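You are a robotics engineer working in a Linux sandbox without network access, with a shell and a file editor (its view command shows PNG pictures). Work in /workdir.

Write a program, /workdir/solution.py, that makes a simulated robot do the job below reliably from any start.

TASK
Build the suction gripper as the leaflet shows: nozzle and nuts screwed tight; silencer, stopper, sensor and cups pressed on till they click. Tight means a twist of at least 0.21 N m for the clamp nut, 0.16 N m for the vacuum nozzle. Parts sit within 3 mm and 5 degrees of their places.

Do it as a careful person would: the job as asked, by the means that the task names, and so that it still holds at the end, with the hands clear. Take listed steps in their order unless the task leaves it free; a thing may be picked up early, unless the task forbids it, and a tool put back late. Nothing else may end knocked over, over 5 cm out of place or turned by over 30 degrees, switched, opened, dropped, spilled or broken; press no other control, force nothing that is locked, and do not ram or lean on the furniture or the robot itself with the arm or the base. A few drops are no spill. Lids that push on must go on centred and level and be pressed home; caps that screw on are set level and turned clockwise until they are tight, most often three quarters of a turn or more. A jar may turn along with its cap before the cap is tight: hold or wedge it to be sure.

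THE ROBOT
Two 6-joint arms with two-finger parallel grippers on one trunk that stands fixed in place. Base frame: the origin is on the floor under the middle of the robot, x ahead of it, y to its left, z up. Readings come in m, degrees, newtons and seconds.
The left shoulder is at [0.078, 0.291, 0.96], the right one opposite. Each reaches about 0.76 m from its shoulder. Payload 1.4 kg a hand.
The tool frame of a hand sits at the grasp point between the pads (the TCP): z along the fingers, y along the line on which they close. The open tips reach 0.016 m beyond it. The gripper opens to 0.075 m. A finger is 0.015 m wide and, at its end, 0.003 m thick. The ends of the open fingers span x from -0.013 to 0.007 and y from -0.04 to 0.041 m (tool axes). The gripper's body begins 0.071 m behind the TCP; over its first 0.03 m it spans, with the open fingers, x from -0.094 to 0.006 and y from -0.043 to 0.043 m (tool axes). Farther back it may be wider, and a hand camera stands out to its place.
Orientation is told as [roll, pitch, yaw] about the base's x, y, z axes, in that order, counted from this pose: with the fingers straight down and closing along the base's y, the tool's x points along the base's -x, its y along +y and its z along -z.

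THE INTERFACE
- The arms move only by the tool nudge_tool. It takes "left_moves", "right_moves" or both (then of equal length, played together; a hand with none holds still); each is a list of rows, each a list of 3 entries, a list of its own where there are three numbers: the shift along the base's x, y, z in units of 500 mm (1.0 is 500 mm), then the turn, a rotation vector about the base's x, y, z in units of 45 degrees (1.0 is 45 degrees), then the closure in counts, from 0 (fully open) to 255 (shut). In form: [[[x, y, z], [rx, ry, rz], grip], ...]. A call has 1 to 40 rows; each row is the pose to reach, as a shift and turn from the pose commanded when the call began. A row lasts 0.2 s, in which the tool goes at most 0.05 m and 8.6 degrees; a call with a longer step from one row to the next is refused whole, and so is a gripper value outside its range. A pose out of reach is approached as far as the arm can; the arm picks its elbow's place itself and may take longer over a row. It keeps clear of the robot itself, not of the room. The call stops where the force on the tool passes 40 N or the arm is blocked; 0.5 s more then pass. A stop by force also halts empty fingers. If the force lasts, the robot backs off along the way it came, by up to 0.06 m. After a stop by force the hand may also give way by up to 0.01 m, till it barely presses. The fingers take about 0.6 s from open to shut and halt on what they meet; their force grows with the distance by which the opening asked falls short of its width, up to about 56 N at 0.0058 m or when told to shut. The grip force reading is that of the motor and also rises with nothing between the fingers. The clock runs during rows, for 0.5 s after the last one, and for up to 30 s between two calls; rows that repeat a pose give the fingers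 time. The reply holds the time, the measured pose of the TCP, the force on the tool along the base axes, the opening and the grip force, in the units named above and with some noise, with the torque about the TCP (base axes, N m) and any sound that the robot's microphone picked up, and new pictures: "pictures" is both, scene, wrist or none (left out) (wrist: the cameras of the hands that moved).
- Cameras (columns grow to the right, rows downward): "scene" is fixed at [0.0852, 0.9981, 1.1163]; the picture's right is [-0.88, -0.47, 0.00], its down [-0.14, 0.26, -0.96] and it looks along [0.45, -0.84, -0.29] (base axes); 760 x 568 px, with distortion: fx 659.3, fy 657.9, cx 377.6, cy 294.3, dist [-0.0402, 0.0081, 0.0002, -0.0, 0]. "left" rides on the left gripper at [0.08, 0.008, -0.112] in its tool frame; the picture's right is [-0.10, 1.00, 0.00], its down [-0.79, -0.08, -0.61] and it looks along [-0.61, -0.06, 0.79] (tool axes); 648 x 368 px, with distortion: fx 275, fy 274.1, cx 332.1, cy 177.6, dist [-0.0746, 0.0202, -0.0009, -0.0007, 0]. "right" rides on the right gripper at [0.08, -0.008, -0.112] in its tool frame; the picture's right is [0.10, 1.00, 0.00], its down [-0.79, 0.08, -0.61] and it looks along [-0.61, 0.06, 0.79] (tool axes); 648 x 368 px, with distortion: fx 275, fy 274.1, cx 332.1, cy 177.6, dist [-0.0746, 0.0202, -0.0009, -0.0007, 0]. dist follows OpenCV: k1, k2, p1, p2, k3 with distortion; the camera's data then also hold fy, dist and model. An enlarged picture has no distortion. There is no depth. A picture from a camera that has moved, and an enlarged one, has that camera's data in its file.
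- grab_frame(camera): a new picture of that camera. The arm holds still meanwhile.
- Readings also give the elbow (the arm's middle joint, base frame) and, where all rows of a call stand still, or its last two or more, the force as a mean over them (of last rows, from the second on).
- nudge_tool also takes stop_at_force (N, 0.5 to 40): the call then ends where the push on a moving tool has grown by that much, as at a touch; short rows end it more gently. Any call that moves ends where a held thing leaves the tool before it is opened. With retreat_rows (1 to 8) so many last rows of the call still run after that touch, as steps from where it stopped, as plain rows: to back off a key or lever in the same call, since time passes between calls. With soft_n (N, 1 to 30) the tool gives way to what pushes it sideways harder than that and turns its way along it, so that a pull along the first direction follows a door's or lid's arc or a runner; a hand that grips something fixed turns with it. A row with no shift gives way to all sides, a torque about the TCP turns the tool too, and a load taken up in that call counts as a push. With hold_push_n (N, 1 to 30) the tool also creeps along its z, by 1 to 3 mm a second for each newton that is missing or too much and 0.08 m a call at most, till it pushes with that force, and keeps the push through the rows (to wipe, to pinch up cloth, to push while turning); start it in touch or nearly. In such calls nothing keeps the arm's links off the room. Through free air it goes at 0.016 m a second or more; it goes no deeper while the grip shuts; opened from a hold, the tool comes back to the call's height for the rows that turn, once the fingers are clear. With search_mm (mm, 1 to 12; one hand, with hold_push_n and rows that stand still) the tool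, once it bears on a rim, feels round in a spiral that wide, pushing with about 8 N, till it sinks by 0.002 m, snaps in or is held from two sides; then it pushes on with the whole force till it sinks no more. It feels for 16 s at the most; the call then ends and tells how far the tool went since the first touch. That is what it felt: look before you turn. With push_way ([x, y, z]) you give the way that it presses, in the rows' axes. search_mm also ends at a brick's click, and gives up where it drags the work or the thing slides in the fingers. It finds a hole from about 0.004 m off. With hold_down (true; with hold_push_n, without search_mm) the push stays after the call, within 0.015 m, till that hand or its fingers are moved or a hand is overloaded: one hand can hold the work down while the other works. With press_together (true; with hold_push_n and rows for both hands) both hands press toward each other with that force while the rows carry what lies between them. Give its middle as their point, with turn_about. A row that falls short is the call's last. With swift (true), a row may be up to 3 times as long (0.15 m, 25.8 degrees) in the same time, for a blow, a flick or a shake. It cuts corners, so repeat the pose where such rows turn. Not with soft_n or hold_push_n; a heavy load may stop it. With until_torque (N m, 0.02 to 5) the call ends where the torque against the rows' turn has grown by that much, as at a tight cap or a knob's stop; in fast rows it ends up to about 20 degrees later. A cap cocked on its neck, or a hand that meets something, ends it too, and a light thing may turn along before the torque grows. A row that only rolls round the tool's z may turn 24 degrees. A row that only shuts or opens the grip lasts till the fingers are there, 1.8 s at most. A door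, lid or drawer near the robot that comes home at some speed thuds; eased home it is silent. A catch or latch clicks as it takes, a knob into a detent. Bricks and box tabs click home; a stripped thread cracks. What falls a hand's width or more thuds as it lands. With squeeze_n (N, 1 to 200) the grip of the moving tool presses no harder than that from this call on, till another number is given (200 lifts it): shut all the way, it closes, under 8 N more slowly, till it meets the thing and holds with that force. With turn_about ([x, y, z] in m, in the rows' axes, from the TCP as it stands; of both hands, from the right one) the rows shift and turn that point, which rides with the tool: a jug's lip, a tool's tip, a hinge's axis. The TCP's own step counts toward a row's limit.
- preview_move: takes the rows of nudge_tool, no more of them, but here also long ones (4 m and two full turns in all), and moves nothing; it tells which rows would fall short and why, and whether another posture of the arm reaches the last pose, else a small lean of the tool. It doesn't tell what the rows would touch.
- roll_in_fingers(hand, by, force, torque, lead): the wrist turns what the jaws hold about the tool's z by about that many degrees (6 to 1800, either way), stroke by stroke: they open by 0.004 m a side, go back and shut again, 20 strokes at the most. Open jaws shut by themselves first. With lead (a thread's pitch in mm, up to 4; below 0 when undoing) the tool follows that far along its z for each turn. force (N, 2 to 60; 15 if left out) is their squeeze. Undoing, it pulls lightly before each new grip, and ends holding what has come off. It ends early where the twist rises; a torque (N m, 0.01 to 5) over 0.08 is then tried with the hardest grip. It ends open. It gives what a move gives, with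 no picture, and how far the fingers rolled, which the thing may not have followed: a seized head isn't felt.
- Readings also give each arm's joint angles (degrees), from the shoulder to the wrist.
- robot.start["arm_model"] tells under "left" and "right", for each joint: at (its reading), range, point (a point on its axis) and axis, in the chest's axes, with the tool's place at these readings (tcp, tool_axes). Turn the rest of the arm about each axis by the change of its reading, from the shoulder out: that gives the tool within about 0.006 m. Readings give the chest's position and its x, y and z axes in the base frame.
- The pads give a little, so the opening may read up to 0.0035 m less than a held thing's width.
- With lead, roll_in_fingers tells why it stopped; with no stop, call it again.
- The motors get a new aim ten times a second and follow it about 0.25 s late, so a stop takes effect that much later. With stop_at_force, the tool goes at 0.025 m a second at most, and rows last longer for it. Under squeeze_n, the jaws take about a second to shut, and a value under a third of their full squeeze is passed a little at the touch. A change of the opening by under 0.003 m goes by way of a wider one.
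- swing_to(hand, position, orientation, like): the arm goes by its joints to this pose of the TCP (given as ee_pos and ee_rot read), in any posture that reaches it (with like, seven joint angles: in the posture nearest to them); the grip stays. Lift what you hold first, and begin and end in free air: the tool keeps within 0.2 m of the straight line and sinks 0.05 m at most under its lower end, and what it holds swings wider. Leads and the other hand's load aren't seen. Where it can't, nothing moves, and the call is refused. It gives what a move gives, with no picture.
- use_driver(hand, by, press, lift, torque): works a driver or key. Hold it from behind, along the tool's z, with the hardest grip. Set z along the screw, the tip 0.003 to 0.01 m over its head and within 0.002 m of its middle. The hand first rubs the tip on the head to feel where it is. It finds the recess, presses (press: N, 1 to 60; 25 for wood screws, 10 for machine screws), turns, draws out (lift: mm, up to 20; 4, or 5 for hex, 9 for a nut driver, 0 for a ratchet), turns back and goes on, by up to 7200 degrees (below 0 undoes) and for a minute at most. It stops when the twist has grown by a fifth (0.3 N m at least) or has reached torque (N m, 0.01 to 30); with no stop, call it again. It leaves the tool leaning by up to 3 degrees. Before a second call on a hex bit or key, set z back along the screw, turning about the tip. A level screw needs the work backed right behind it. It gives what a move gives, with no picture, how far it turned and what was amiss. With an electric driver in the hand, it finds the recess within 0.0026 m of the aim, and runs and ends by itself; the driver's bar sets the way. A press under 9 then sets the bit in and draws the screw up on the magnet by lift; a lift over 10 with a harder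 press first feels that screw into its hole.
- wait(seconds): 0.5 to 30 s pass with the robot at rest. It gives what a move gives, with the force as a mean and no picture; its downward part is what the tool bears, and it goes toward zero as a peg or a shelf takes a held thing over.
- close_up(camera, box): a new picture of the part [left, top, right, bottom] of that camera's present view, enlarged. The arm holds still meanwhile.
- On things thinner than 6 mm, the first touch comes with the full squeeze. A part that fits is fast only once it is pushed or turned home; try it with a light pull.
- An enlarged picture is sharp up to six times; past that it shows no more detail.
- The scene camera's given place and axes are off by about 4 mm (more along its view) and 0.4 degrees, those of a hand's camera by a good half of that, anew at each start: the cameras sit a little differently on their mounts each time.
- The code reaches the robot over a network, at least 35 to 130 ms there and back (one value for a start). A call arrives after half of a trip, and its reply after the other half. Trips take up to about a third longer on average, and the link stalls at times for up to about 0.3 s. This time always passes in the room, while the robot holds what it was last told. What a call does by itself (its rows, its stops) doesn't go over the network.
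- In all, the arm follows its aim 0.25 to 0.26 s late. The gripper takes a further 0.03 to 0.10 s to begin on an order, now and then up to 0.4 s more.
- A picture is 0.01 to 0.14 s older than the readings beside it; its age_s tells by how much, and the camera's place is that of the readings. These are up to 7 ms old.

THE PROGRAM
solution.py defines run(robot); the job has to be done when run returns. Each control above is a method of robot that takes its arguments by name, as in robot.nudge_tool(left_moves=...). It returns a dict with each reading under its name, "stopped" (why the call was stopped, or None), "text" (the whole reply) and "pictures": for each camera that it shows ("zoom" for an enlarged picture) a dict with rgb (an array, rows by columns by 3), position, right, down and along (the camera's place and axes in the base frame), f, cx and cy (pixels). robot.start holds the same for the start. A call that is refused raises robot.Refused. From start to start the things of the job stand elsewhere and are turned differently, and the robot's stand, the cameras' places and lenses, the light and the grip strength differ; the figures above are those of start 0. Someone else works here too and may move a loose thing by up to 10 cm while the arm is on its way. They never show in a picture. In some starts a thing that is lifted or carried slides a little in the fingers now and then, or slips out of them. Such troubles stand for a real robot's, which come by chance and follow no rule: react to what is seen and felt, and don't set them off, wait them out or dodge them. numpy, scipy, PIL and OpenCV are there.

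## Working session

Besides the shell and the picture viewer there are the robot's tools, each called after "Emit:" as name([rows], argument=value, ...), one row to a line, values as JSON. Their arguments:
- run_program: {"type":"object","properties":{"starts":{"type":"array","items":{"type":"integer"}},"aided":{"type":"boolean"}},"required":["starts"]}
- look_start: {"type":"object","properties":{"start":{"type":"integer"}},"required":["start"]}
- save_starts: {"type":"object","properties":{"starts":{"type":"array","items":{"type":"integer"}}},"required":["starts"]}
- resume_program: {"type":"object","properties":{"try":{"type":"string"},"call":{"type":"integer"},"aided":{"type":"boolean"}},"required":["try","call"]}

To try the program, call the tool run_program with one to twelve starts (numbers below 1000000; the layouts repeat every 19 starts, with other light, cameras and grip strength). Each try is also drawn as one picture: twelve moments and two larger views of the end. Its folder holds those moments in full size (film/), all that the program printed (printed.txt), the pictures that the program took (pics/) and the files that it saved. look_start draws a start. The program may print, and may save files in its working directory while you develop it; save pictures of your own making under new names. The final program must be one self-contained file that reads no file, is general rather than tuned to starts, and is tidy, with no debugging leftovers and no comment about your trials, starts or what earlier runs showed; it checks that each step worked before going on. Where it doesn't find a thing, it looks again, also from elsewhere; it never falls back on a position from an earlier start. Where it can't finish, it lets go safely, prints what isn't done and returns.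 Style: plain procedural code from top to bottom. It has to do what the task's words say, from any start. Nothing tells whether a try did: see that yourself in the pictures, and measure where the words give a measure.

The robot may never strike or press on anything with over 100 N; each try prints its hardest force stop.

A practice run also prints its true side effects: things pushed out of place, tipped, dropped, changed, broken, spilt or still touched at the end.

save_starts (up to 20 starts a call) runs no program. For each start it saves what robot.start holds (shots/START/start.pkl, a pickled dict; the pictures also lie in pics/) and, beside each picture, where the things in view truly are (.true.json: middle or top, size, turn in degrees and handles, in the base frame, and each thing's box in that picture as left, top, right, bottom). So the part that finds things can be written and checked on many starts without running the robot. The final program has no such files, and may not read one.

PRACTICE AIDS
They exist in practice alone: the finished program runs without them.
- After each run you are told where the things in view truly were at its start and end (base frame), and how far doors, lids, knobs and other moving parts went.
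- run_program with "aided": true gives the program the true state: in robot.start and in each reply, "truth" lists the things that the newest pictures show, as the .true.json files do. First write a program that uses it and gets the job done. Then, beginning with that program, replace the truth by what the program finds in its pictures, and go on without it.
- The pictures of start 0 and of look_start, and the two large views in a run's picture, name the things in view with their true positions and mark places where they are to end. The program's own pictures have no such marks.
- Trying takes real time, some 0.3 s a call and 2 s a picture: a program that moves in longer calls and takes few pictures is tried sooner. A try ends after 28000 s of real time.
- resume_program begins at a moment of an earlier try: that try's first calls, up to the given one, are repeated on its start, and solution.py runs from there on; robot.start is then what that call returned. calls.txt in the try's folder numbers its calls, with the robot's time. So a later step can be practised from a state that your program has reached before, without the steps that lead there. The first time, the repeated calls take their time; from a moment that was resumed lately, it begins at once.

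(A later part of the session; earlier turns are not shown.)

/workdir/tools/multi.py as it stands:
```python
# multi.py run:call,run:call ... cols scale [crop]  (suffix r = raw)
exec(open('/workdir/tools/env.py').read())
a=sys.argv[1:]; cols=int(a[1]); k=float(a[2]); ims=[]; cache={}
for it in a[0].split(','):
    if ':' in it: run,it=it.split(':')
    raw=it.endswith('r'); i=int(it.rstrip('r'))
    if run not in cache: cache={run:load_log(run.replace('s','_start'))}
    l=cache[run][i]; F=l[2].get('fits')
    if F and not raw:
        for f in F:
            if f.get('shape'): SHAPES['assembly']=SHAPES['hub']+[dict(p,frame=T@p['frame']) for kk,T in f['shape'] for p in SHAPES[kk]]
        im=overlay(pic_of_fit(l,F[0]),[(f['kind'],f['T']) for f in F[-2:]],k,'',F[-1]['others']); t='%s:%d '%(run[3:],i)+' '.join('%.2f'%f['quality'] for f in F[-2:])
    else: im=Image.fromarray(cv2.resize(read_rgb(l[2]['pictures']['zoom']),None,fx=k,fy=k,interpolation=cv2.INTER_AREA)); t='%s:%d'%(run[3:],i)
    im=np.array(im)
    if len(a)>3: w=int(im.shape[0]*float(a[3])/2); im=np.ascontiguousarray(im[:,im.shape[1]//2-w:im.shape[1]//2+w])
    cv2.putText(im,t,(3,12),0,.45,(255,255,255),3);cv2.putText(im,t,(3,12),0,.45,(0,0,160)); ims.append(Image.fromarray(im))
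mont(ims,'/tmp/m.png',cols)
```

Emit:
run_program(starts=[40,43,44,53,56,38,39,41,45,50,54,49])

```text
start 40: the program ran to its end; ended at 3147 s after 1589 calls; force stops 0; side effects: none; picture: runs/022_start40/film.png
truly, at the start (base frame, m): hub plate middle [0.555, 0.071, 0.759], turned 166.0 degrees; long arm middle [0.508, 0.214, 0.76], turned -1.0 degrees; long arm middle [0.547, 0.409, 0.76], turned 97.0 degrees; short arm middle [0.665, 0.3, 0.76], turned 85.0 degrees; short arm middle [0.561, 0.276, 0.76], turned -25.0 degrees; clamp nut middle [0.42, 0.27, 0.747], turned -26.0 degrees; suction cup middle [0.657, -0.086, 0.753], turned -92.0 degrees; clamp nut middle [0.443, 0.329, 0.747], turned -67.0 degrees; suction cup middle [0.679, -0.204, 0.753], turned -135.0 degrees; clamp nut middle [0.395, 0.061, 0.747], turned 101.0 degrees; suction cup middle [0.34, -0.176, 0.753], turned 169.0 degrees; clamp nut middle [0.505, -0.088, 0.747], turned -75.0 degrees; suction cup middle [0.492, -0.359, 0.753], turned 85.0 degrees; vacuum nozzle middle [0.383, -0.048, 0.757], turned -162.0 degrees; silencer middle [0.507, -0.292, 0.752], turned 167.0 degrees; sheet sensor middle [0.483, -0.204, 0.769], turned 128.0 degrees
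truly, at the end (base frame, m): hub plate middle [0.421, 0.113, 0.759], turned 167.0 degrees; long arm middle [0.523, 0.152, 0.772], turned 22.0 degrees; long arm middle [0.495, 0.033, 0.772], turned -48.0 degrees; short arm middle [0.321, 0.082, 0.772], turned -158.0 degrees; short arm middle [0.345, 0.185, 0.772], turned 132.0 degrees; clamp nut middle [0.479, 0.134, 0.773], turned -64.0 degrees; clamp nut middle [0.366, 0.16, 0.773], turned -135.0 degrees; suction cup middle [0.527, -0.003, 0.795], turned -122.0 degrees; clamp nut middle [0.464, 0.068, 0.773], turned 70.0 degrees; suction cup middle [0.323, 0.209, 0.795], turned -149.0 degrees; clamp nut middle [0.351, 0.094, 0.773], turned -93.0 degrees; suction cup middle [0.291, 0.069, 0.795], turned 146.0 degrees; vacuum nozzle middle [0.415, 0.114, 0.769], turned -139.0 degrees; silencer middle [0.415, 0.114, 0.791], turned -146.0 degrees; sheet sensor middle [0.423, 0.15, 0.771], turned -165.0 degrees; blanking stopper middle [0.407, 0.078, 0.754], turned -161.0 degrees
The suction gripper is built.
troubles 0

start 43: the program ran to its end; ended at 3331 s after 1742 calls; force stops 1, the hardest at 54 N; side effects: none; picture: runs/022_start43/film.png
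truly, at the start (base frame, m): hub plate middle [0.594, 0.015, 0.759], turned -90.0 degrees; long arm middle [0.692, 0.378, 0.76], turned -97.0 degrees; long arm middle [0.439, 0.332, 0.76], turned 104.0 degrees; short arm middle [0.543, 0.255, 0.76], turned -54.0 degrees; short arm middle [0.412, 0.486, 0.76], turned -113.0 degrees; clamp nut middle [0.537, 0.156, 0.747], turned 3.0 degrees; suction cup middle [0.549, -0.26, 0.753], turned 86.0 degrees; clamp nut middle [0.468, -0.029, 0.747], turned -71.0 degrees; suction cup middle [0.51, -0.378, 0.753], turned -112.0 degrees; clamp nut middle [0.33, 0.241, 0.747], turned -11.0 degrees; suction cup middle [0.47, -0.278, 0.753], turned 118.0 degrees; clamp nut middle [0.493, -0.159, 0.747], turned 46.0 degrees; suction cup middle [0.322, -0.201, 0.753], turned 105.0 degrees; vacuum nozzle middle [0.458, 0.04, 0.757], turned 143.0 degrees; silencer middle [0.315, 0.006, 0.752], turned -154.0 degrees; sheet sensor middle [0.442, 0.219, 0.769], turned -3.0 degrees
truly, at the end (base frame, m): hub plate middle [0.394, 0.016, 0.759], turned -94.0 degrees; long arm middle [0.461, 0.102, 0.772], turned 51.0 degrees; long arm middle [0.339, 0.11, 0.772], turned 121.0 degrees; short arm middle [0.44, -0.078, 0.772], turned -59.0 degrees; short arm middle [0.335, -0.07, 0.772], turned -129.0 degrees; clamp nut middle [0.431, 0.065, 0.773], turned 28.0 degrees; suction cup middle [0.457, -0.106, 0.795], turned 111.0 degrees; clamp nut middle [0.355, -0.046, 0.773], turned -90.0 degrees; suction cup middle [0.491, 0.139, 0.795], turned -74.0 degrees; clamp nut middle [0.364, 0.07, 0.773], turned -82.0 degrees; suction cup middle [0.315, -0.096, 0.795], turned 155.0 degrees; clamp nut middle [0.423, -0.05, 0.773], turned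 44.0 degrees; suction cup middle [0.314, 0.151, 0.795], turned 143.0 degrees; vacuum nozzle middle [0.393, 0.01, 0.769], turned 89.0 degrees; silencer middle [0.393, 0.01, 0.791], turned -150.0 degrees; sheet sensor middle [0.357, 0.012, 0.771], turned -85.0 degrees
The suction gripper is built.
troubles 4

start 44: the program ran to its end; ended at 3265 s after 1719 calls; force stops 0; side effects: none; picture: runs/022_start44/film.png
truly, at the start (base frame, m): hub plate middle [0.439, 0.013, 0.759], turned -23.0 degrees; long arm middle [0.466, 0.229, 0.76], turned 96.0 degrees; long arm middle [0.263, 0.202, 0.76], turned 76.0 degrees; short arm middle [0.463, 0.457, 0.76], turned 71.0 degrees; short arm middle [0.625, 0.309, 0.76], turned 121.0 degrees; clamp nut middle [0.334, 0.346, 0.747], turned 118.0 degrees; suction cup middle [0.441, -0.362, 0.753], turned -110.0 degrees; clamp nut middle [0.402, 0.182, 0.747], turned 168.0 degrees; suction cup middle [0.649, -0.345, 0.753], turned -35.0 degrees; clamp nut middle [0.385, 0.282, 0.747], turned 128.0 degrees; suction cup middle [0.431, -0.155, 0.753], turned 149.0 degrees; clamp nut middle [0.296, -0.237, 0.747], turned -175.0 degrees; suction cup middle [0.61, -0.433, 0.753], turned 121.0 degrees; vacuum nozzle middle [0.524, -0.309, 0.757], turned 92.0 degrees; silencer middle [0.275, -0.083, 0.752], turned -145.0 degrees; sheet sensor middle [0.468, -0.296, 0.769], turned 17.0 degrees
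truly, at the end (base frame, m): hub plate middle [0.388, -0.002, 0.759], turned -69.0 degrees; long arm middle [0.414, 0.104, 0.772], turned 75.0 degrees; long arm middle [0.299, 0.061, 0.772], turned 146.0 degrees; short arm middle [0.371, -0.105, 0.772], turned -105.0 degrees; short arm middle [0.469, -0.068, 0.772], turned -34.0 degrees; clamp nut middle [0.443, -0.05, 0.773], turned 46.0 degrees; suction cup middle [0.26, 0.087, 0.795], turned -36.0 degrees; clamp nut middle [0.338, 0.035, 0.773], turned 178.0 degrees; suction cup middle [0.426, 0.15, 0.795], turned 19.0 degrees; clamp nut middle [0.402, 0.059, 0.773], turned 80.0 degrees; suction cup middle [0.363, -0.137, 0.795], turned 154.0 degrees; clamp nut middle [0.379, -0.074, 0.773], turned -145.0 degrees; suction cup middle [0.496, -0.087, 0.795], turned 163.0 degrees; vacuum nozzle middle [0.391, -0.008, 0.769], turned 134.0 degrees; silencer middle [0.391, -0.008, 0.791], turned -156.0 degrees; sheet sensor middle [0.356, -0.021, 0.771], turned 36.0 degrees
The suction gripper is built.
troubles 0

start 53: the program ran to its end; ended at 3363 s after 1713 calls; force stops 0; side effects: none; picture: runs/022_start53/film.png
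truly, at the start (base frame, m): hub plate middle [0.513, 0.035, 0.759], turned 180.0 degrees; long arm middle [0.403, 0.227, 0.76], turned -59.0 degrees; long arm middle [0.411, 0.356, 0.76], turned 149.0 degrees; short arm middle [0.507, 0.196, 0.76], turned 83.0 degrees; short arm middle [0.567, 0.36, 0.76], turned -117.0 degrees; clamp nut middle [0.368, 0.132, 0.747], turned 41.0 degrees; suction cup middle [0.505, -0.176, 0.753], turned 80.0 degrees; clamp nut middle [0.281, -0.083, 0.747], turned 139.0 degrees; suction cup middle [0.487, -0.095, 0.753], turned -159.0 degrees; clamp nut middle [0.313, -0.153, 0.747], turned 70.0 degrees; suction cup middle [0.493, -0.389, 0.753], turned -67.0 degrees; clamp nut middle [0.408, -0.397, 0.747], turned -177.0 degrees; suction cup middle [0.551, -0.555, 0.753], turned -40.0 degrees; vacuum nozzle middle [0.468, -0.28, 0.757], turned 106.0 degrees; silencer middle [0.486, -0.232, 0.752], turned 179.0 degrees; sheet sensor middle [0.618, -0.089, 0.769], turned -143.0 degrees
truly, at the end (base frame, m): hub plate middle [0.396, 0.092, 0.759], turned 158.0 degrees; long arm middle [0.502, 0.115, 0.772], turned 13.0 degrees; long arm middle [0.457, 0.002, 0.772], turned -57.0 degrees; short arm middle [0.331, 0.175, 0.772], turned 123.0 degrees; short arm middle [0.292, 0.078, 0.772], turned -167.0 degrees; clamp nut middle [0.431, 0.042, 0.773], turned -1.0 degrees; suction cup middle [0.483, -0.038, 0.795], turned 103.0 degrees; clamp nut middle [0.348, 0.148, 0.773], turned 125.0 degrees; suction cup middle [0.549, 0.126, 0.795], turned -105.0 degrees; clamp nut middle [0.456, 0.105, 0.773], turned 164.0 degrees; clamp nut middle [0.323, 0.085, 0.773], turned -126.0 degrees; vacuum nozzle middle [0.39, 0.095, 0.769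], turned 69.0 degrees; silencer middle [0.39, 0.095, 0.791], turned 178.0 degrees; sheet sensor middle [0.403, 0.129, 0.771], turned -95.0 degrees; blanking stopper middle [0.376, 0.06, 0.754], turned -74.0 degrees
The suction gripper is built.
troubles 0

start 56: the program ran to its end; ended at 3168 s after 1662 calls; force stops 0; side effects: none; picture: runs/022_start56/film.png
truly, at the start (base frame, m): hub plate middle [0.499, 0.146, 0.759], turned -88.0 degrees; long arm middle [0.46, 0.493, 0.76], turned 94.0 degrees; long arm middle [0.436, 0.301, 0.76], turned 13.0 degrees; short arm middle [0.251, 0.219, 0.76], turned -70.0 degrees; short arm middle [0.257, 0.408, 0.76], turned 38.0 degrees; clamp nut middle [0.347, 0.164, 0.747], turned -126.0 degrees; suction cup middle [0.428, -0.238, 0.753], turned 50.0 degrees; clamp nut middle [0.336, 0.105, 0.747], turned 142.0 degrees; suction cup middle [0.282, 0.015, 0.753], turned -156.0 degrees; clamp nut middle [0.554, 0.289, 0.747], turned -81.0 degrees; suction cup middle [0.472, -0.01, 0.753], turned -24.0 degrees; clamp nut middle [0.237, -0.214, 0.747], turned -110.0 degrees; suction cup middle [0.43, -0.328, 0.753], turned -108.0 degrees; vacuum nozzle middle [0.354, -0.366, 0.757], turned -50.0 degrees; silencer middle [0.34, 0.042, 0.752], turned -145.0 degrees; sheet sensor middle [0.285, 0.129, 0.769], turned 78.0 degrees
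truly, at the end (base frame, m): hub plate middle [0.437, 0.188, 0.759], turned -102.0 degrees; long arm middle [0.397, 0.289, 0.772], turned 113.0 degrees; long arm middle [0.516, 0.264, 0.772], turned 43.0 degrees; short arm middle [0.367, 0.111, 0.772], turned -138.0 degrees; short arm middle [0.47, 0.088, 0.772], turned -67.0 degrees; clamp nut middle [0.482, 0.231, 0.773], turned -147.0 degrees; suction cup middle [0.483, 0.058, 0.795], turned 80.0 degrees; clamp nut middle [0.415, 0.246, 0.773], turned 106.0 degrees; suction cup middle [0.551, 0.297, 0.795], turned -175.0 degrees; clamp nut middle [0.457, 0.118, 0.773], turned 121.0 degrees; suction cup middle [0.378, 0.333, 0.795], turned 18.0 degrees; clamp nut middle [0.391, 0.132, 0.773], turned -105.0 degrees; suction cup middle [0.343, 0.089, 0.795], turned -48.0 degrees; vacuum nozzle middle [0.436, 0.182, 0.769], turned 59.0 degrees; silencer middle [0.436, 0.182, 0.791], turned -106.0 degrees; sheet sensor middle [0.4, 0.19, 0.771], turned 106.0 degrees
The suction gripper is built.
troubles 5

start 38: the program ran to its end; ended at 3106 s after 1590 calls; force stops 0; side effects: none; picture: runs/022_start38/film.png
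truly, at the start (base frame, m): hub plate middle [0.505, 0.158, 0.759], turned -90.0 degrees; long arm middle [0.502, 0.387, 0.76], turned -55.0 degrees; long arm middle [0.622, 0.521, 0.76], turned 39.0 degrees; short arm middle [0.658, 0.353, 0.76], turned 107.0 degrees; short arm middle [0.393, 0.513, 0.76], turned -112.0 degrees; clamp nut middle [0.615, 0.265, 0.747], turned -91.0 degrees; suction cup middle [0.467, -0.007, 0.753], turned 65.0 degrees; clamp nut middle [0.415, 0.421, 0.747], turned 28.0 degrees; suction cup middle [0.507, -0.095, 0.753], turned 131.0 degrees; clamp nut middle [0.386, 0.199, 0.747], turned -148.0 degrees; suction cup middle [0.6, -0.375, 0.753], turned 167.0 degrees; clamp nut middle [0.493, -0.211, 0.747], turned -66.0 degrees; suction cup middle [0.562, 0.006, 0.753], turned 153.0 degrees; vacuum nozzle middle [0.661, 0.103, 0.757], turned -27.0 degrees; silencer middle [0.326, -0.089, 0.752], turned -123.0 degrees; sheet sensor middle [0.436, -0.26, 0.769], turned -118.0 degrees
truly, at the end (base frame, m): hub plate middle [0.454, 0.18, 0.759], turned -107.0 degrees; long arm middle [0.54, 0.248, 0.772], turned 38.0 degrees; long arm middle [0.423, 0.284, 0.772], turned 108.0 degrees; short arm middle [0.477, 0.077, 0.772], turned -72.0 degrees; short arm middle [0.377, 0.109, 0.772], turned -143.0 degrees; clamp nut middle [0.437, 0.239, 0.773], turned -119.0 degrees; suction cup middle [0.408, 0.329, 0.795], turned 175.0 degrees; clamp nut middle [0.502, 0.219, 0.773], turned -21.0 degrees; suction cup middle [0.351, 0.089, 0.795], turned 160.0 degrees; clamp nut middle [0.468, 0.108, 0.773], turned 179.0 degrees; suction cup middle [0.487, 0.046, 0.795], turned -146.0 degrees; clamp nut middle [0.403, 0.128, 0.773],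 turned -49.0 degrees; suction cup middle [0.577, 0.277, 0.795], turned -177.0 degrees; vacuum nozzle middle [0.453, 0.173, 0.769], turned 8.0 degrees; silencer middle [0.453, 0.173, 0.791], turned -98.0 degrees; sheet sensor middle [0.417, 0.184, 0.771], turned -43.0 degrees
The suction gripper is built.
troubles 1

start 39: the program ran to its end; ended at 3620 s after 1829 calls; force stops 0; side effects: none; picture: runs/022_start39/film.png
truly, at the start (base frame, m): hub plate middle [0.437, 0.085, 0.759], turned 87.0 degrees; long arm middle [0.732, 0.371, 0.76], turned 20.0 degrees; long arm middle [0.623, 0.216, 0.76], turned 108.0 degrees; short arm middle [0.449, 0.304, 0.76], turned 29.0 degrees; short arm middle [0.512, 0.399, 0.76], turned 4.0 degrees; clamp nut middle [0.283, 0.255, 0.747], turned 91.0 degrees; suction cup middle [0.635, 0.103, 0.753], turned -50.0 degrees; clamp nut middle [0.313, 0.408, 0.747], turned -78.0 degrees; suction cup middle [0.484, -0.121, 0.753], turned 26.0 degrees; clamp nut middle [0.283, 0.078, 0.747], turned -135.0 degrees; suction cup middle [0.319, -0.28, 0.753], turned 171.0 degrees; clamp nut middle [0.29, -0.11, 0.747], turned 66.0 degrees; suction cup middle [0.461, -0.305, 0.753], turned 68.0 degrees; vacuum nozzle middle [0.658, -0.031, 0.757], turned 114.0 degrees; silencer middle [0.424, -0.217, 0.752], turned 35.0 degrees; sheet sensor middle [0.293, -0.214, 0.769], turned 9.0 degrees
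truly, at the end (base frame, m): hub plate middle [0.412, 0.104, 0.759], turned 74.0 degrees; long arm middle [0.327, 0.035, 0.772], turned -142.0 degrees; long arm middle [0.445, 0.0, 0.772], turned -72.0 degrees; short arm middle [0.387, 0.206, 0.772], turned 109.0 degrees; short arm middle [0.488, 0.177, 0.772], turned 38.0 degrees; clamp nut middle [0.43, 0.045, 0.773], turned 17.0 degrees; suction cup middle [0.376, 0.237, 0.795], turned -39.0 degrees; clamp nut middle [0.462, 0.156, 0.773], turned -141.0 degrees; suction cup middle [0.29, 0.005, 0.795], turned 58.0 degrees; clamp nut middle [0.364, 0.064, 0.773], turned -130.0 degrees; suction cup middle [0.513, 0.197, 0.795], turned -55.0 degrees; clamp nut middle [0.397, 0.175, 0.773], turned 88.0 degrees; suction cup middle [0.459, -0.046, 0.795], turned 104.0 degrees; vacuum nozzle middle [0.413, 0.11, 0.769], turned 149.0 degrees; silencer middle [0.413, 0.11, 0.791], turned 69.0 degrees; sheet sensor middle [0.449, 0.1, 0.771], turned 55.0 degrees
The suction gripper is built.
troubles 9

start 41: the program ran to its end; ended at 2964 s after 1510 calls; force stops 0; side effects: none; picture: runs/022_start41/film.png
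truly, at the start (base frame, m): hub plate middle [0.437, -0.034, 0.759], turned -110.0 degrees; long arm middle [0.608, 0.114, 0.76], turned 106.0 degrees; long arm middle [0.509, 0.321, 0.76], turned 13.0 degrees; short arm middle [0.464, 0.203, 0.76], turned 58.0 degrees; short arm middle [0.3, 0.316, 0.76], turned 15.0 degrees; clamp nut middle [0.295, 0.18, 0.747], turned 59.0 degrees; suction cup middle [0.467, -0.421, 0.753], turned 137.0 degrees; clamp nut middle [0.467, -0.197, 0.747], turned 173.0 degrees; suction cup middle [0.604, -0.548, 0.753], turned -129.0 degrees; clamp nut middle [0.264, -0.155, 0.747], turned -110.0 degrees; suction cup middle [0.604, -0.102, 0.753], turned -79.0 degrees; clamp nut middle [0.283, 0.033, 0.747], turned 98.0 degrees; suction cup middle [0.33, -0.317, 0.753], turned -104.0 degrees; vacuum nozzle middle [0.268, -0.3, 0.757], turned 86.0 degrees; silencer middle [0.631, -0.285, 0.752], turned 147.0 degrees; sheet sensor middle [0.575, -0.012, 0.769], turned -79.0 degrees
truly, at the end (base frame, m): hub plate middle [0.382, -0.013, 0.759], turned -100.0 degrees; long arm middle [0.338, 0.087, 0.772], turned 115.0 degrees; long arm middle [0.458, 0.065, 0.772], turned 45.0 degrees; short arm middle [0.418, -0.112, 0.772], turned -65.0 degrees; short arm middle [0.314, -0.093, 0.772], turned -135.0 degrees; clamp nut middle [0.425, 0.032, 0.773], turned 65.0 degrees; suction cup middle [0.431, -0.142, 0.795], turned 171.0 degrees; clamp nut middle [0.337, -0.07, 0.773], turned 178.0 degrees; clamp nut middle [0.404, -0.082, 0.773], turned -148.0 degrees; suction cup middle [0.318, 0.13, 0.795], turned -33.0 degrees; clamp nut middle [0.358, 0.044, 0.773], turned 63.0 degrees; suction cup middle [0.291, -0.116, 0.795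], turned -60.0 degrees; vacuum nozzle middle [0.381, -0.019, 0.769], turned 135.0 degrees; silencer middle [0.381, -0.019, 0.791], turned -172.0 degrees; sheet sensor middle [0.344, -0.013, 0.771], turned -99.0 degrees; blanking stopper middle [0.417, -0.026, 0.754], turned -175.0 degrees
The suction gripper is built.
troubles 0

start 45: the program ran to its end; ended at 3740 s after 1985 calls; force stops 1, the hardest at 40 N; side effects: none; picture: runs/022_start45/film.png
truly, at the start (base frame, m): hub plate middle [0.557, 0.081, 0.759], turned 22.0 degrees; long arm middle [0.737, 0.327, 0.76], turned -17.0 degrees; long arm middle [0.381, 0.285, 0.76], turned -59.0 degrees; short arm middle [0.623, 0.308, 0.76], turned 94.0 degrees; short arm middle [0.542, 0.441, 0.76], turned 112.0 degrees; clamp nut middle [0.391, -0.016, 0.747], turned -172.0 degrees; suction cup middle [0.471, -0.092, 0.753], turned 19.0 degrees; clamp nut middle [0.534, -0.137, 0.747], turned 146.0 degrees; suction cup middle [0.392, -0.322, 0.753], turned -130.0 degrees; clamp nut middle [0.561, 0.292, 0.747], turned -154.0 degrees; suction cup middle [0.545, -0.207, 0.753], turned -154.0 degrees; clamp nut middle [0.381, -0.108, 0.747], turned 161.0 degrees; suction cup middle [0.549, -0.299, 0.753], turned -69.0 degrees; vacuum nozzle middle [0.477, -0.359, 0.757], turned 28.0 degrees; silencer middle [0.717, -0.056, 0.752], turned 94.0 degrees; sheet sensor middle [0.623, -0.078, 0.769], turned 180.0 degrees
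truly, at the end (base frame, m): hub plate middle [0.445, 0.175, 0.759], turned 86.0 degrees; long arm middle [0.377, 0.09, 0.772], turned -129.0 degrees; long arm middle [0.5, 0.081, 0.772], turned -58.0 degrees; short arm middle [0.504, 0.262, 0.772], turned 51.0 degrees; short arm middle [0.399, 0.27, 0.772], turned 121.0 degrees; clamp nut middle [0.475, 0.121, 0.773], turned 170.0 degrees; suction cup middle [0.347, 0.053, 0.795], turned 0.0 degrees; clamp nut middle [0.407, 0.126, 0.773], turned 156.0 degrees; suction cup middle [0.525, 0.288, 0.795], turned -70.0 degrees; clamp nut middle [0.416, 0.242, 0.773], turned 134.0 degrees; suction cup middle [0.383, 0.298, 0.795], turned -168.0 degrees; clamp nut middle [0.484, 0.237, 0.773], turned -72.0 degrees; suction cup middle [0.526, 0.041, 0.795], turned -24.0 degrees; vacuum nozzle middle [0.446, 0.182, 0.769], turned 73.0 degrees; silencer middle [0.446, 0.182, 0.791], turned 49.0 degrees; blanking stopper middle [0.409, 0.184, 0.754], turned 105.0 degrees
The suction gripper is built.
troubles 6

start 50: the program ran to its end; ended at 2197 s after 882 calls; force stops 0; side effects: none; picture: runs/022_start50/film.png
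truly, at the start (base frame, m): hub plate middle [0.515, 0.256, 0.759], turned -90.0 degrees; long arm middle [0.622, 0.561, 0.76], turned -10.0 degrees; long arm middle [0.402, 0.574, 0.76], turned -28.0 degrees; short arm middle [0.454, 0.487, 0.76], turned -173.0 degrees; short arm middle [0.63, 0.321, 0.76], turned 84.0 degrees; clamp nut middle [0.327, 0.408, 0.747], turned -106.0 degrees; suction cup middle [0.658, 0.217, 0.753], turned -166.0 degrees; clamp nut middle [0.514, 0.438, 0.747], turned -98.0 degrees; suction cup middle [0.743, -0.09, 0.753], turned -75.0 degrees; clamp nut middle [0.392, 0.199, 0.747], turned -78.0 degrees; suction cup middle [0.49, -0.184, 0.753], turned 14.0 degrees; clamp nut middle [0.394, 0.304, 0.747], turned 2.0 degrees; suction cup middle [0.598, -0.254, 0.753], turned 163.0 degrees; vacuum nozzle middle [0.348, -0.136, 0.757], turned -47.0 degrees; silencer middle [0.429, -0.164, 0.752], turned 172.0 degrees; sheet sensor middle [0.319, 0.101, 0.769], turned 121.0 degrees
truly, at the end (base frame, m): hub plate middle [0.487, 0.275, 0.759], turned -102.0 degrees; long arm middle [0.622, 0.561, 0.76], turned -10.0 degrees; long arm middle [0.402, 0.574, 0.76], turned -28.0 degrees; short arm middle [0.454, 0.487, 0.76], turned -173.0 degrees; short arm middle [0.63, 0.321, 0.76], turned 84.0 degrees; clamp nut middle [0.327, 0.408, 0.747], turned -106.0 degrees; suction cup middle [0.658, 0.217, 0.753], turned -166.0 degrees; clamp nut middle [0.514, 0.438, 0.747], turned -98.0 degrees; suction cup middle [0.743, -0.09, 0.753], turned -75.0 degrees; clamp nut middle [0.34, 0.026, 0.747], turned -95.0 degrees; suction cup middle [0.49, -0.184, 0.753], turned 14.0 degrees; clamp nut middle [0.394, 0.304, 0.747], turned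 2.0 degrees; suction cup middle [0.598, -0.254, 0.753], turned 163.0 degrees; vacuum nozzle middle [0.348, -0.136, 0.757], turned -47.0 degrees; silencer middle [0.429, -0.164, 0.752], turned 172.0 degrees; sheet sensor middle [0.319, 0.101, 0.769], turned 121.0 degrees
Not done: nozzle, long, long, short, short, nut, nut, nut, nut, silencer, stopper, sensor, cup, cup, cup, cup
troubles 12

start 54: the program ran to its end; ended at 3583 s after 1840 calls; force stops 0; side effects: none; picture: runs/022_start54/film.png
truly, at the start (base frame, m): hub plate middle [0.482, 0.06, 0.759], turned -15.0 degrees; long arm middle [0.621, 0.253, 0.76], turned 103.0 degrees; long arm middle [0.486, 0.43, 0.76], turned -153.0 degrees; short arm middle [0.757, 0.341, 0.76], turned -126.0 degrees; short arm middle [0.371, 0.242, 0.76], turned 25.0 degrees; clamp nut middle [0.487, 0.291, 0.747], turned 157.0 degrees; suction cup middle [0.691, -0.434, 0.753], turned 19.0 degrees; clamp nut middle [0.465, 0.35, 0.747], turned 132.0 degrees; suction cup middle [0.433, -0.379, 0.753], turned 0.0 degrees; clamp nut middle [0.418, -0.088, 0.747], turned 81.0 degrees; suction cup middle [0.634, -0.089, 0.753], turned 11.0 degrees; clamp nut middle [0.476, -0.124, 0.747], turned 104.0 degrees; suction cup middle [0.347, -0.176, 0.753], turned -50.0 degrees; vacuum nozzle middle [0.662, -0.18, 0.757], turned 60.0 degrees; silencer middle [0.526, -0.159, 0.752], turned -18.0 degrees; sheet sensor middle [0.376, -0.326, 0.769], turned 125.0 degrees
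truly, at the end (base frame, m): hub plate middle [0.42, 0.12, 0.759], turned -95.0 degrees; long arm middle [0.49, 0.204, 0.772], turned 49.0 degrees; long arm middle [0.368, 0.216, 0.772], turned 119.0 degrees; short arm middle [0.359, 0.035, 0.772], turned -131.0 degrees; short arm middle [0.463, 0.024, 0.772], turned -61.0 degrees; clamp nut middle [0.38, 0.059, 0.773], turned 59.0 degrees; suction cup middle [0.521, 0.24, 0.795], turned 100.0 degrees; clamp nut middle [0.391, 0.175, 0.773], turned 81.0 degrees; suction cup middle [0.338, 0.01, 0.795], turned 62.0 degrees; clamp nut middle [0.448, 0.053, 0.773], turned 62.0 degrees; suction cup middle [0.345, 0.257, 0.795], turned 65.0 degrees; clamp nut middle [0.459, 0.168, 0.773], turned 111.0 degrees; vacuum nozzle middle [0.419, 0.114, 0.769], turned 94.0 degrees; silencer middle [0.419, 0.114, 0.791], turned 14.0 degrees; sheet sensor middle [0.383, 0.117, 0.771], turned 119.0 degrees; blanking stopper middle [0.456, 0.11, 0.754], turned 48.0 degrees
The suction gripper is built.
troubles 2

start 49: the program ran to its end; ended at 2109 s after 1024 calls; force stops 0; side effects: none; picture: runs/022_start49/film.png
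truly, at the start (base frame, m): hub plate middle [0.612, 0.125, 0.759], turned -88.0 degrees; long arm middle [0.568, 0.275, 0.76], turned 7.0 degrees; long arm middle [0.524, 0.481, 0.76], turned 122.0 degrees; short arm middle [0.341, 0.498, 0.76], turned 61.0 degrees; short arm middle [0.368, 0.176, 0.76], turned 156.0 degrees; clamp nut middle [0.55, 0.392, 0.747], turned 96.0 degrees; suction cup middle [0.52, -0.188, 0.753], turned -57.0 degrees; clamp nut middle [0.461, 0.335, 0.747], turned 90.0 degrees; suction cup middle [0.536, -0.055, 0.753], turned -177.0 degrees; clamp nut middle [0.493, -0.257, 0.747], turned -92.0 degrees; suction cup middle [0.751, -0.293, 0.753], turned -98.0 degrees; clamp nut middle [0.357, -0.09, 0.747], turned -71.0 degrees; suction cup middle [0.528, -0.354, 0.753], turned -39.0 degrees; vacuum nozzle middle [0.645, -0.342, 0.757], turned -16.0 degrees; silencer middle [0.484, -0.053, 0.752], turned 152.0 degrees; sheet sensor middle [0.478, -0.113, 0.749], turned -89.0 degrees
truly, at the end (base frame, m): hub plate middle [0.394, 0.109, 0.759], turned -90.0 degrees; long arm middle [0.456, 0.199, 0.772], turned 55.0 degrees; long arm middle [0.333, 0.199, 0.772], turned 125.0 degrees; short arm middle [0.342, 0.018, 0.772], turned -125.0 degrees; short arm middle [0.446, 0.018, 0.772], turned -56.0 degrees; clamp nut middle [0.55, 0.392, 0.747], turned 96.0 degrees; suction cup middle [0.52, -0.188, 0.753], turned -57.0 degrees; clamp nut middle [0.428, 0.044, 0.773], turned 8.0 degrees; suction cup middle [0.536, -0.055, 0.753], turned -177.0 degrees; clamp nut middle [0.36, 0.044, 0.773], turned -56.0 degrees; suction cup middle [0.751, -0.293, 0.753], turned -98.0 degrees; clamp nut middle [0.354, 0.183, 0.78], turned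 -149.0 degrees; suction cup middle [0.528, -0.354, 0.753], turned -39.0 degrees; vacuum nozzle middle [0.394, 0.102, 0.769], turned 54.0 degrees; silencer middle [0.484, -0.053, 0.752], turned 152.0 degrees; sheet sensor middle [0.478, -0.113, 0.749], turned -89.0 degrees
Not done: nut, nut, silencer, stopper, sensor, cup, cup, cup, cup
troubles 13
```

```bash
cd /workdir && cp -r src src_022; for s in 43 56 38 39 45 50 54 49; do echo "== $s"; grep TROUBLE runs/022_start$s/trace.txt | cut -c1-110 | sed 's/TROUBLE //'; done; grep -h "thread" runs/022_*/trace.txt | awk '{$1="";$2="";$3="";print}' | tr '\n' ';' | tr -s ' '
```

```text
== 43
446 916s the long lies differently than planned
465 950s the left arm was stopped: stopped in row 17 (left hand): the force on the tool passed its lim
482 985s the long lies differently than planned
1216 2372s the nut is not between the fingers
== 56
211 491s the nozzle lies differently than planned
1034 2066s the nut lies differently than planned
1333 2593s the stopper lies differently than planned
1590 3032s the cup lies differently than planned
1600 3052s the cup lies differently than planned
== 38
857 1754s the nut is no longer where it was
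== 39
577 1166s the long does not go on
585 1182s out of the left arm's reach
590 1191s out of the left arm's reach
595 1200s out of the left arm's reach
600 1209s out of the left arm's reach
605 1218s out of the left arm's reach
610 1226s out of the left arm's reach
615 1234s out of the left arm's reach
620 1243s out of the left arm's reach
== 45
506 1014s the left arm was stopped: stopped in row 4 (left hand): the force on the tool passed its lim
1081 2074s the nut lies differently than planned
1528 2918s the silencer is not between the fingers
1548 2961s the silencer lies differently than planned
1578 3007s the right arm does not come to its place
1588 3024s out of the right arm's reach
== 50
202 507s no nozzle is to be seen
265 667s no nozzle is to be seen
326 818s no nozzle is to be seen
382 956s no nozzle is to be seen
443 1113s no nozzle is to be seen
502 1256s no nozzle is to be seen
562 1403s no nozzle is to be seen
622 1552s no nozzle is to be seen
687 1714s no nozzle is to be seen
752 1876s no nozzle is to be seen
817 2040s no nozzle is to be seen
881 2194s no nozzle is to be seen
== 54
151 357s the left arm was stopped: stopped in row 8 (left hand): the held thing left the tool; the com
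1643 3232s out of the right arm's reach
== 49
404 828s the long is no longer where it was
940 1917s the nut lies differently than planned
999 2019s the nut is not on its seat
1023 2075s no hand can take the nut
1023 2075s no hand can take the nut
1023 2075s no hand can take the nut
1023 2075s no hand can take the nut
1023 2075s no hand can take the nut
1023 2075s no hand can take the nut
1023 2075s no hand can take the nut
1023 2075s no hand can take the nut
1023 2075s no hand can take the nut
1023 2075s no hand can take the nut
 [-0.02 -0.45 7.41] 0.6; [0.06 1.23 5.26] 0.3; [0.02 0.64 5.63] 1.5; [-0.06 0.54 6.21] 1.6; [ 0.37 -0.28 7.91] 1.2; [0.07 0.37 7.13] 0.5; [-0.53 -0.25 6.3 ] 1.3; [ 0.01 -1.81 6.45] 0.9; [-0.27 -0.69 5.96] 1.1; [-0.48 -1.01 5.62] 0.4; [ 0.46 -0.28 7.06] 0.1; [-0.72 0.35 5.71] 1.6; [-0.59 0.33 6.01] 0.8; [-0.55 0.43 6.09] 1.0; [-0.22 -0.49 6.7 ] 1.6; [ 0.46 -0.26 7.37] 0.2; [-1.1 0.77 5.5 ] 0.5; [0.95 0.2 5.68] 0.8; [-1.18 0.47 5.5 ] 0.7; [0.39 0.52 6.23] 1.8; [-0.16 -0.51 7.28] 0.4; [-1.29 0.44 5.45] 1.8; [0.33 0.04 6.3 ] 1.0; [-0.65 0.24 5.61] 1.8; [0.13 0.49 6.83] 1.1; [ 0.36 -0.43 7.43] 0.3; [ 0.28 -0.16 6.44] 0.6; [-0.73 0.16 6.13] 1.3; [0.41 0.35 6.36] 0.7; [0.44 0.22 6.97] 1.4; [0.16 0.31 7.12] 0.5; [-0.73 -0.81 5.74] 0.7; [-0.31 -0.88 5.76] 1.5; [-0.22 -1.11 5.32] 1.3; [ 0.11 -0.29 7.1 ] 1.1; [-0.36 0.24 6.15] 0.2; [0.11 0.36 6.71] 0.8; [0.24 0.12 6.9 ] 2.0; [-0.96 -0.77 9.38] 0.5; [0.43 0.39 7.11] 0.5; [-0.64 0.23 6.39] 0.8; [-1.39 0.71 4.76] 0.3; [ 0.14 -0.73 5.76] 1.2; [-1.2 0.05 6.6 ] 0.2; [-0.33 0.16 6.18] 0.1; [0.15 0.6 6.09] 1.7; [0.39 0.58 5.87] 0.8; [0.64 1.02 6.32] 1.2; [0.35 1.3 6.74] 0.6; [-0.02 -0.17 6.73] 0.2; [0.62 0.55 5.81] 1.1; [0.18 1.19 5.58] 0.3; [0.31 0.76 5.92] 1.3; [1.59 3.21 4.77] 0.3; [1.12 2.26 5.53] 0.8; [0.87 1.81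 5.94] 0.9; [0.61 1.57 6.23] 0.9;
```

```bash
cd /workdir && grep -n "nozzle" runs/022_start50/trace.txt | head -24 | cut -c1-130; echo; awk '$1>=940 && $1<=1023' runs/022_start49/trace.txt | cut -c1-140 | uniq | head -70
```

```text
34:130 323s patches nozzle [0.58 0.48 0.46 0.43 0.41 0.41 0.4  0.38 0.36 0.33 0.32 0.31]
35:132 328s   try nozzle [ 0.82 -0.1   0.76] 0.35 tilt 94
36:135 339s   try nozzle [0.42 0.05 0.76] 0.46 tilt 99
37:138 350s   try nozzle [ 0.43 -0.05  0.76] 0.40 tilt 91
38:140 355s   try nozzle [ 0.62 -0.16  0.76] 0.36 tilt 88
39:143 365s   try nozzle [0.75 0.18 0.76] 0.29 tilt 180
41:147 376s   try nozzle [ 0.81 -0.26  0.76] 0.26 tilt 97
42:153 391s   try nozzle [0.6  0.06 0.76] 0.35 tilt 98
43:155 396s   try nozzle [0.75 0.48 0.76] 0.39 tilt 84
44:157 402s   try nozzle [0.77 0.09 0.76] 0.37 tilt 83
45:159 407s   try nozzle [0.43 0.37 0.76] 0.33 tilt 179
46:161 413s   try nozzle [0.56 0.38 0.76] 0.44 tilt 177
47:163 419s   try nozzle [0.45 0.19 0.76] 0.41 tilt 177
48:165 425s   try nozzle [0.56 0.19 0.76] 0.49 tilt 178
49:165 425s missing {'nozzle': 1}
67:202 507s TROUBLE no nozzle is to be seen
68:229 561s patches nozzle [0.64 0.49 0.45 0.43 0.42 0.37 0.36 0.35 0.35 0.34 0.34 0.32]
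69:231 566s   try nozzle [0.75 0.25 0.76] 0.32 tilt 89
70:233 569s   try nozzle [0.75 0.29 0.76] 0.39 tilt 91
71:236 579s   try nozzle [ 0.62 -0.16  0.76] 0.33 tilt 90
72:240 591s   try nozzle [0.61 0.06 0.76] 0.37 tilt 98
73:244 602s   try nozzle [ 0.81 -0.26  0.76] 0.27 tilt 97
74:247 613s   try nozzle [0.41 0.04 0.76] 0.39 tilt 96
75:250 624s   try nozzle [ 0.82 -0.1   0.76] 0.36 tilt 92

940 1917s   seen nut 0.82 [  4.68 -10.     0.44  -0.01  -0.04   0.01]
940 1917s TROUBLE the nut lies differently than planned
940 1917s stand [0.4 0.1] -90 cost 0.0 []
941 1918s == checkpoint 8
941 1918s pick nut [ 0.36 -0.1   0.74] {'hand': 'left', 'lean': 0, 'rank': 0} 0.9
944 1925s   seen nut 0.85 [ 0.79  1.11  0.46  0.   -0.02  0.02]
946 1928s   seen nut 0.82 [ 0.96  0.77  0.1  -0.02 -0.   -0.01]
962 1952s   width 26.0 [ 0.6  -1.5   2.35  0.24  0.35  0.02]
964 1956s   seen assembly 0.80 [ 0.19  2.49  1.07 -0.03  0.01  0.18]
965 1956s   in hand 0.89 [ 3.21 -0.35 -0.69 -0.07 -0.09 -0.  ]
968 1964s   in hand 0.93 [ 0.47 -0.03 -0.6   0.03  0.43  0.  ]
969 1964s   aim 0.74 [-0.58  0.2  -0.02 -0.01  0.01  0.02]
974 1971s   aim 0.76 [-0.65 -0.26 -0.02 -0.01  0.02  0.03]
978 1977s   from [0. 0. 0.]
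978 1977s   at [ 2.55 -1.54 16.2  -0.02  0.23  0.03]
979 1980s   at [-1.51  0.48  8.38  0.53  1.56  0.12]
980 1982s   at [-0.88 -0.06  8.52  0.01  0.24  0.01]
981 1986s   at [-0.65 -0.08  8.4   0.12  0.12  0.61]
982 1990s   at [-0.68 -0.27  8.36  0.32 -0.05  1.11]
983 1995s   at [-0.32  0.    8.2  -0.02 -0.05  1.07]
984 1995s   aim 0.76 [ 0.04 -0.65 -0.58 -0.14  0.12 -0.08]
985 1995s   in hand 0.93 [ 0.51  0.01 -0.59  0.02  0.49 -0.  ]
985 1995s   thread [-0.96 -0.77  9.38] 0.5
991 2004s   seen assembly 0.75 [ 0.88  0.63  1.01 -0.03  0.06 -0.01]
992 2004s   inspect nut 0.16 [ 0.06  0.02  8.   -0.    0.   -0.  ]
994 2011s   seen assembly 0.73 [ 0.46 -0.78  1.46 -0.07 -0.01 -0.2 ]
995 2011s   inspect nut 0.12 [-0.03  0.09  4.19 -0.   -0.    0.  ]
998 2019s   seen assembly 0.77 [-0.14  0.25  0.39 -0.06  0.01  0.17]
999 2019s   inspect nut 0.12 [-0.1  -0.03  3.94  0.   -0.   -0.  ]
999 2019s TROUBLE the nut is not on its seat
1006 2033s patches nut [0.74 0.5  0.43 0.41 0.37 0.3  0.27 0.25 0.25 0.22 0.21 0.21]
1010 2042s   try nut [ 0.27 -0.27  0.75] 0.20 tilt 73
1013 2050s   try nut [0.27 0.31 0.75] 0.20 tilt 73
1016 2058s   try nut [ 0.42 -0.06  0.75] 0.36 tilt 83
1019 2066s   try nut [0.27 0.35 0.75] 0.19 tilt 73
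1021 2071s   try nut [0.28 0.02 0.75] 0.21 tilt 81
1023 2075s   try nut [0.33 0.16 0.75] 0.69 tilt 87
1023 2075s stand [0.4 0.1] -90 cost 1.0 ['nut']
1023 2075s TROUBLE no hand can take the nut
1023 2075s stand [0.4 0.1] -90 cost 1.0 ['nut']
1023 2075s TROUBLE no hand can take the nut
1023 2075s stand [0.4 0.1] -90 cost 1.0 ['nut']
1023 2075s TROUBLE no hand can take the nut
1023 2075s stand [0.4 0.1] -90 cost 1.0 ['nut']
1023 2075s TROUBLE no hand can take the nut
1023 2075s stand [0.4 0.1] -90 cost 1.0 ['nut']
1023 2075s TROUBLE no hand can take the nut
1023 2075s stand [0.4 0.1] -90 cost 1.0 ['nut']
1023 2075s TROUBLE no hand can take the nut
1023 2075s stand [0.4 0.1] -90 cost 1.0 ['nut']
1023 2075s TROUBLE no hand can take the nut
1023 2075s stand [0.4 0.1] -90 cost 1.0 ['nut']
1023 2075s TROUBLE no hand can take the nut
1023 2075s stand [0.4 0.1] -90 cost 1.0 ['nut']
1023 2075s TROUBLE no hand can take the nut
1023 2075s stand [0.4 0.1] -90 cost 1.0 ['nut']
1023 2075s TROUBLE no hand can take the nut
```

```bash
cd /workdir && python3 tools/multi.py 022s49:984r,985r,992r,995r,999r,1023r 3 0.8 2>&1 | tail -2
```

```text
(no output)
```

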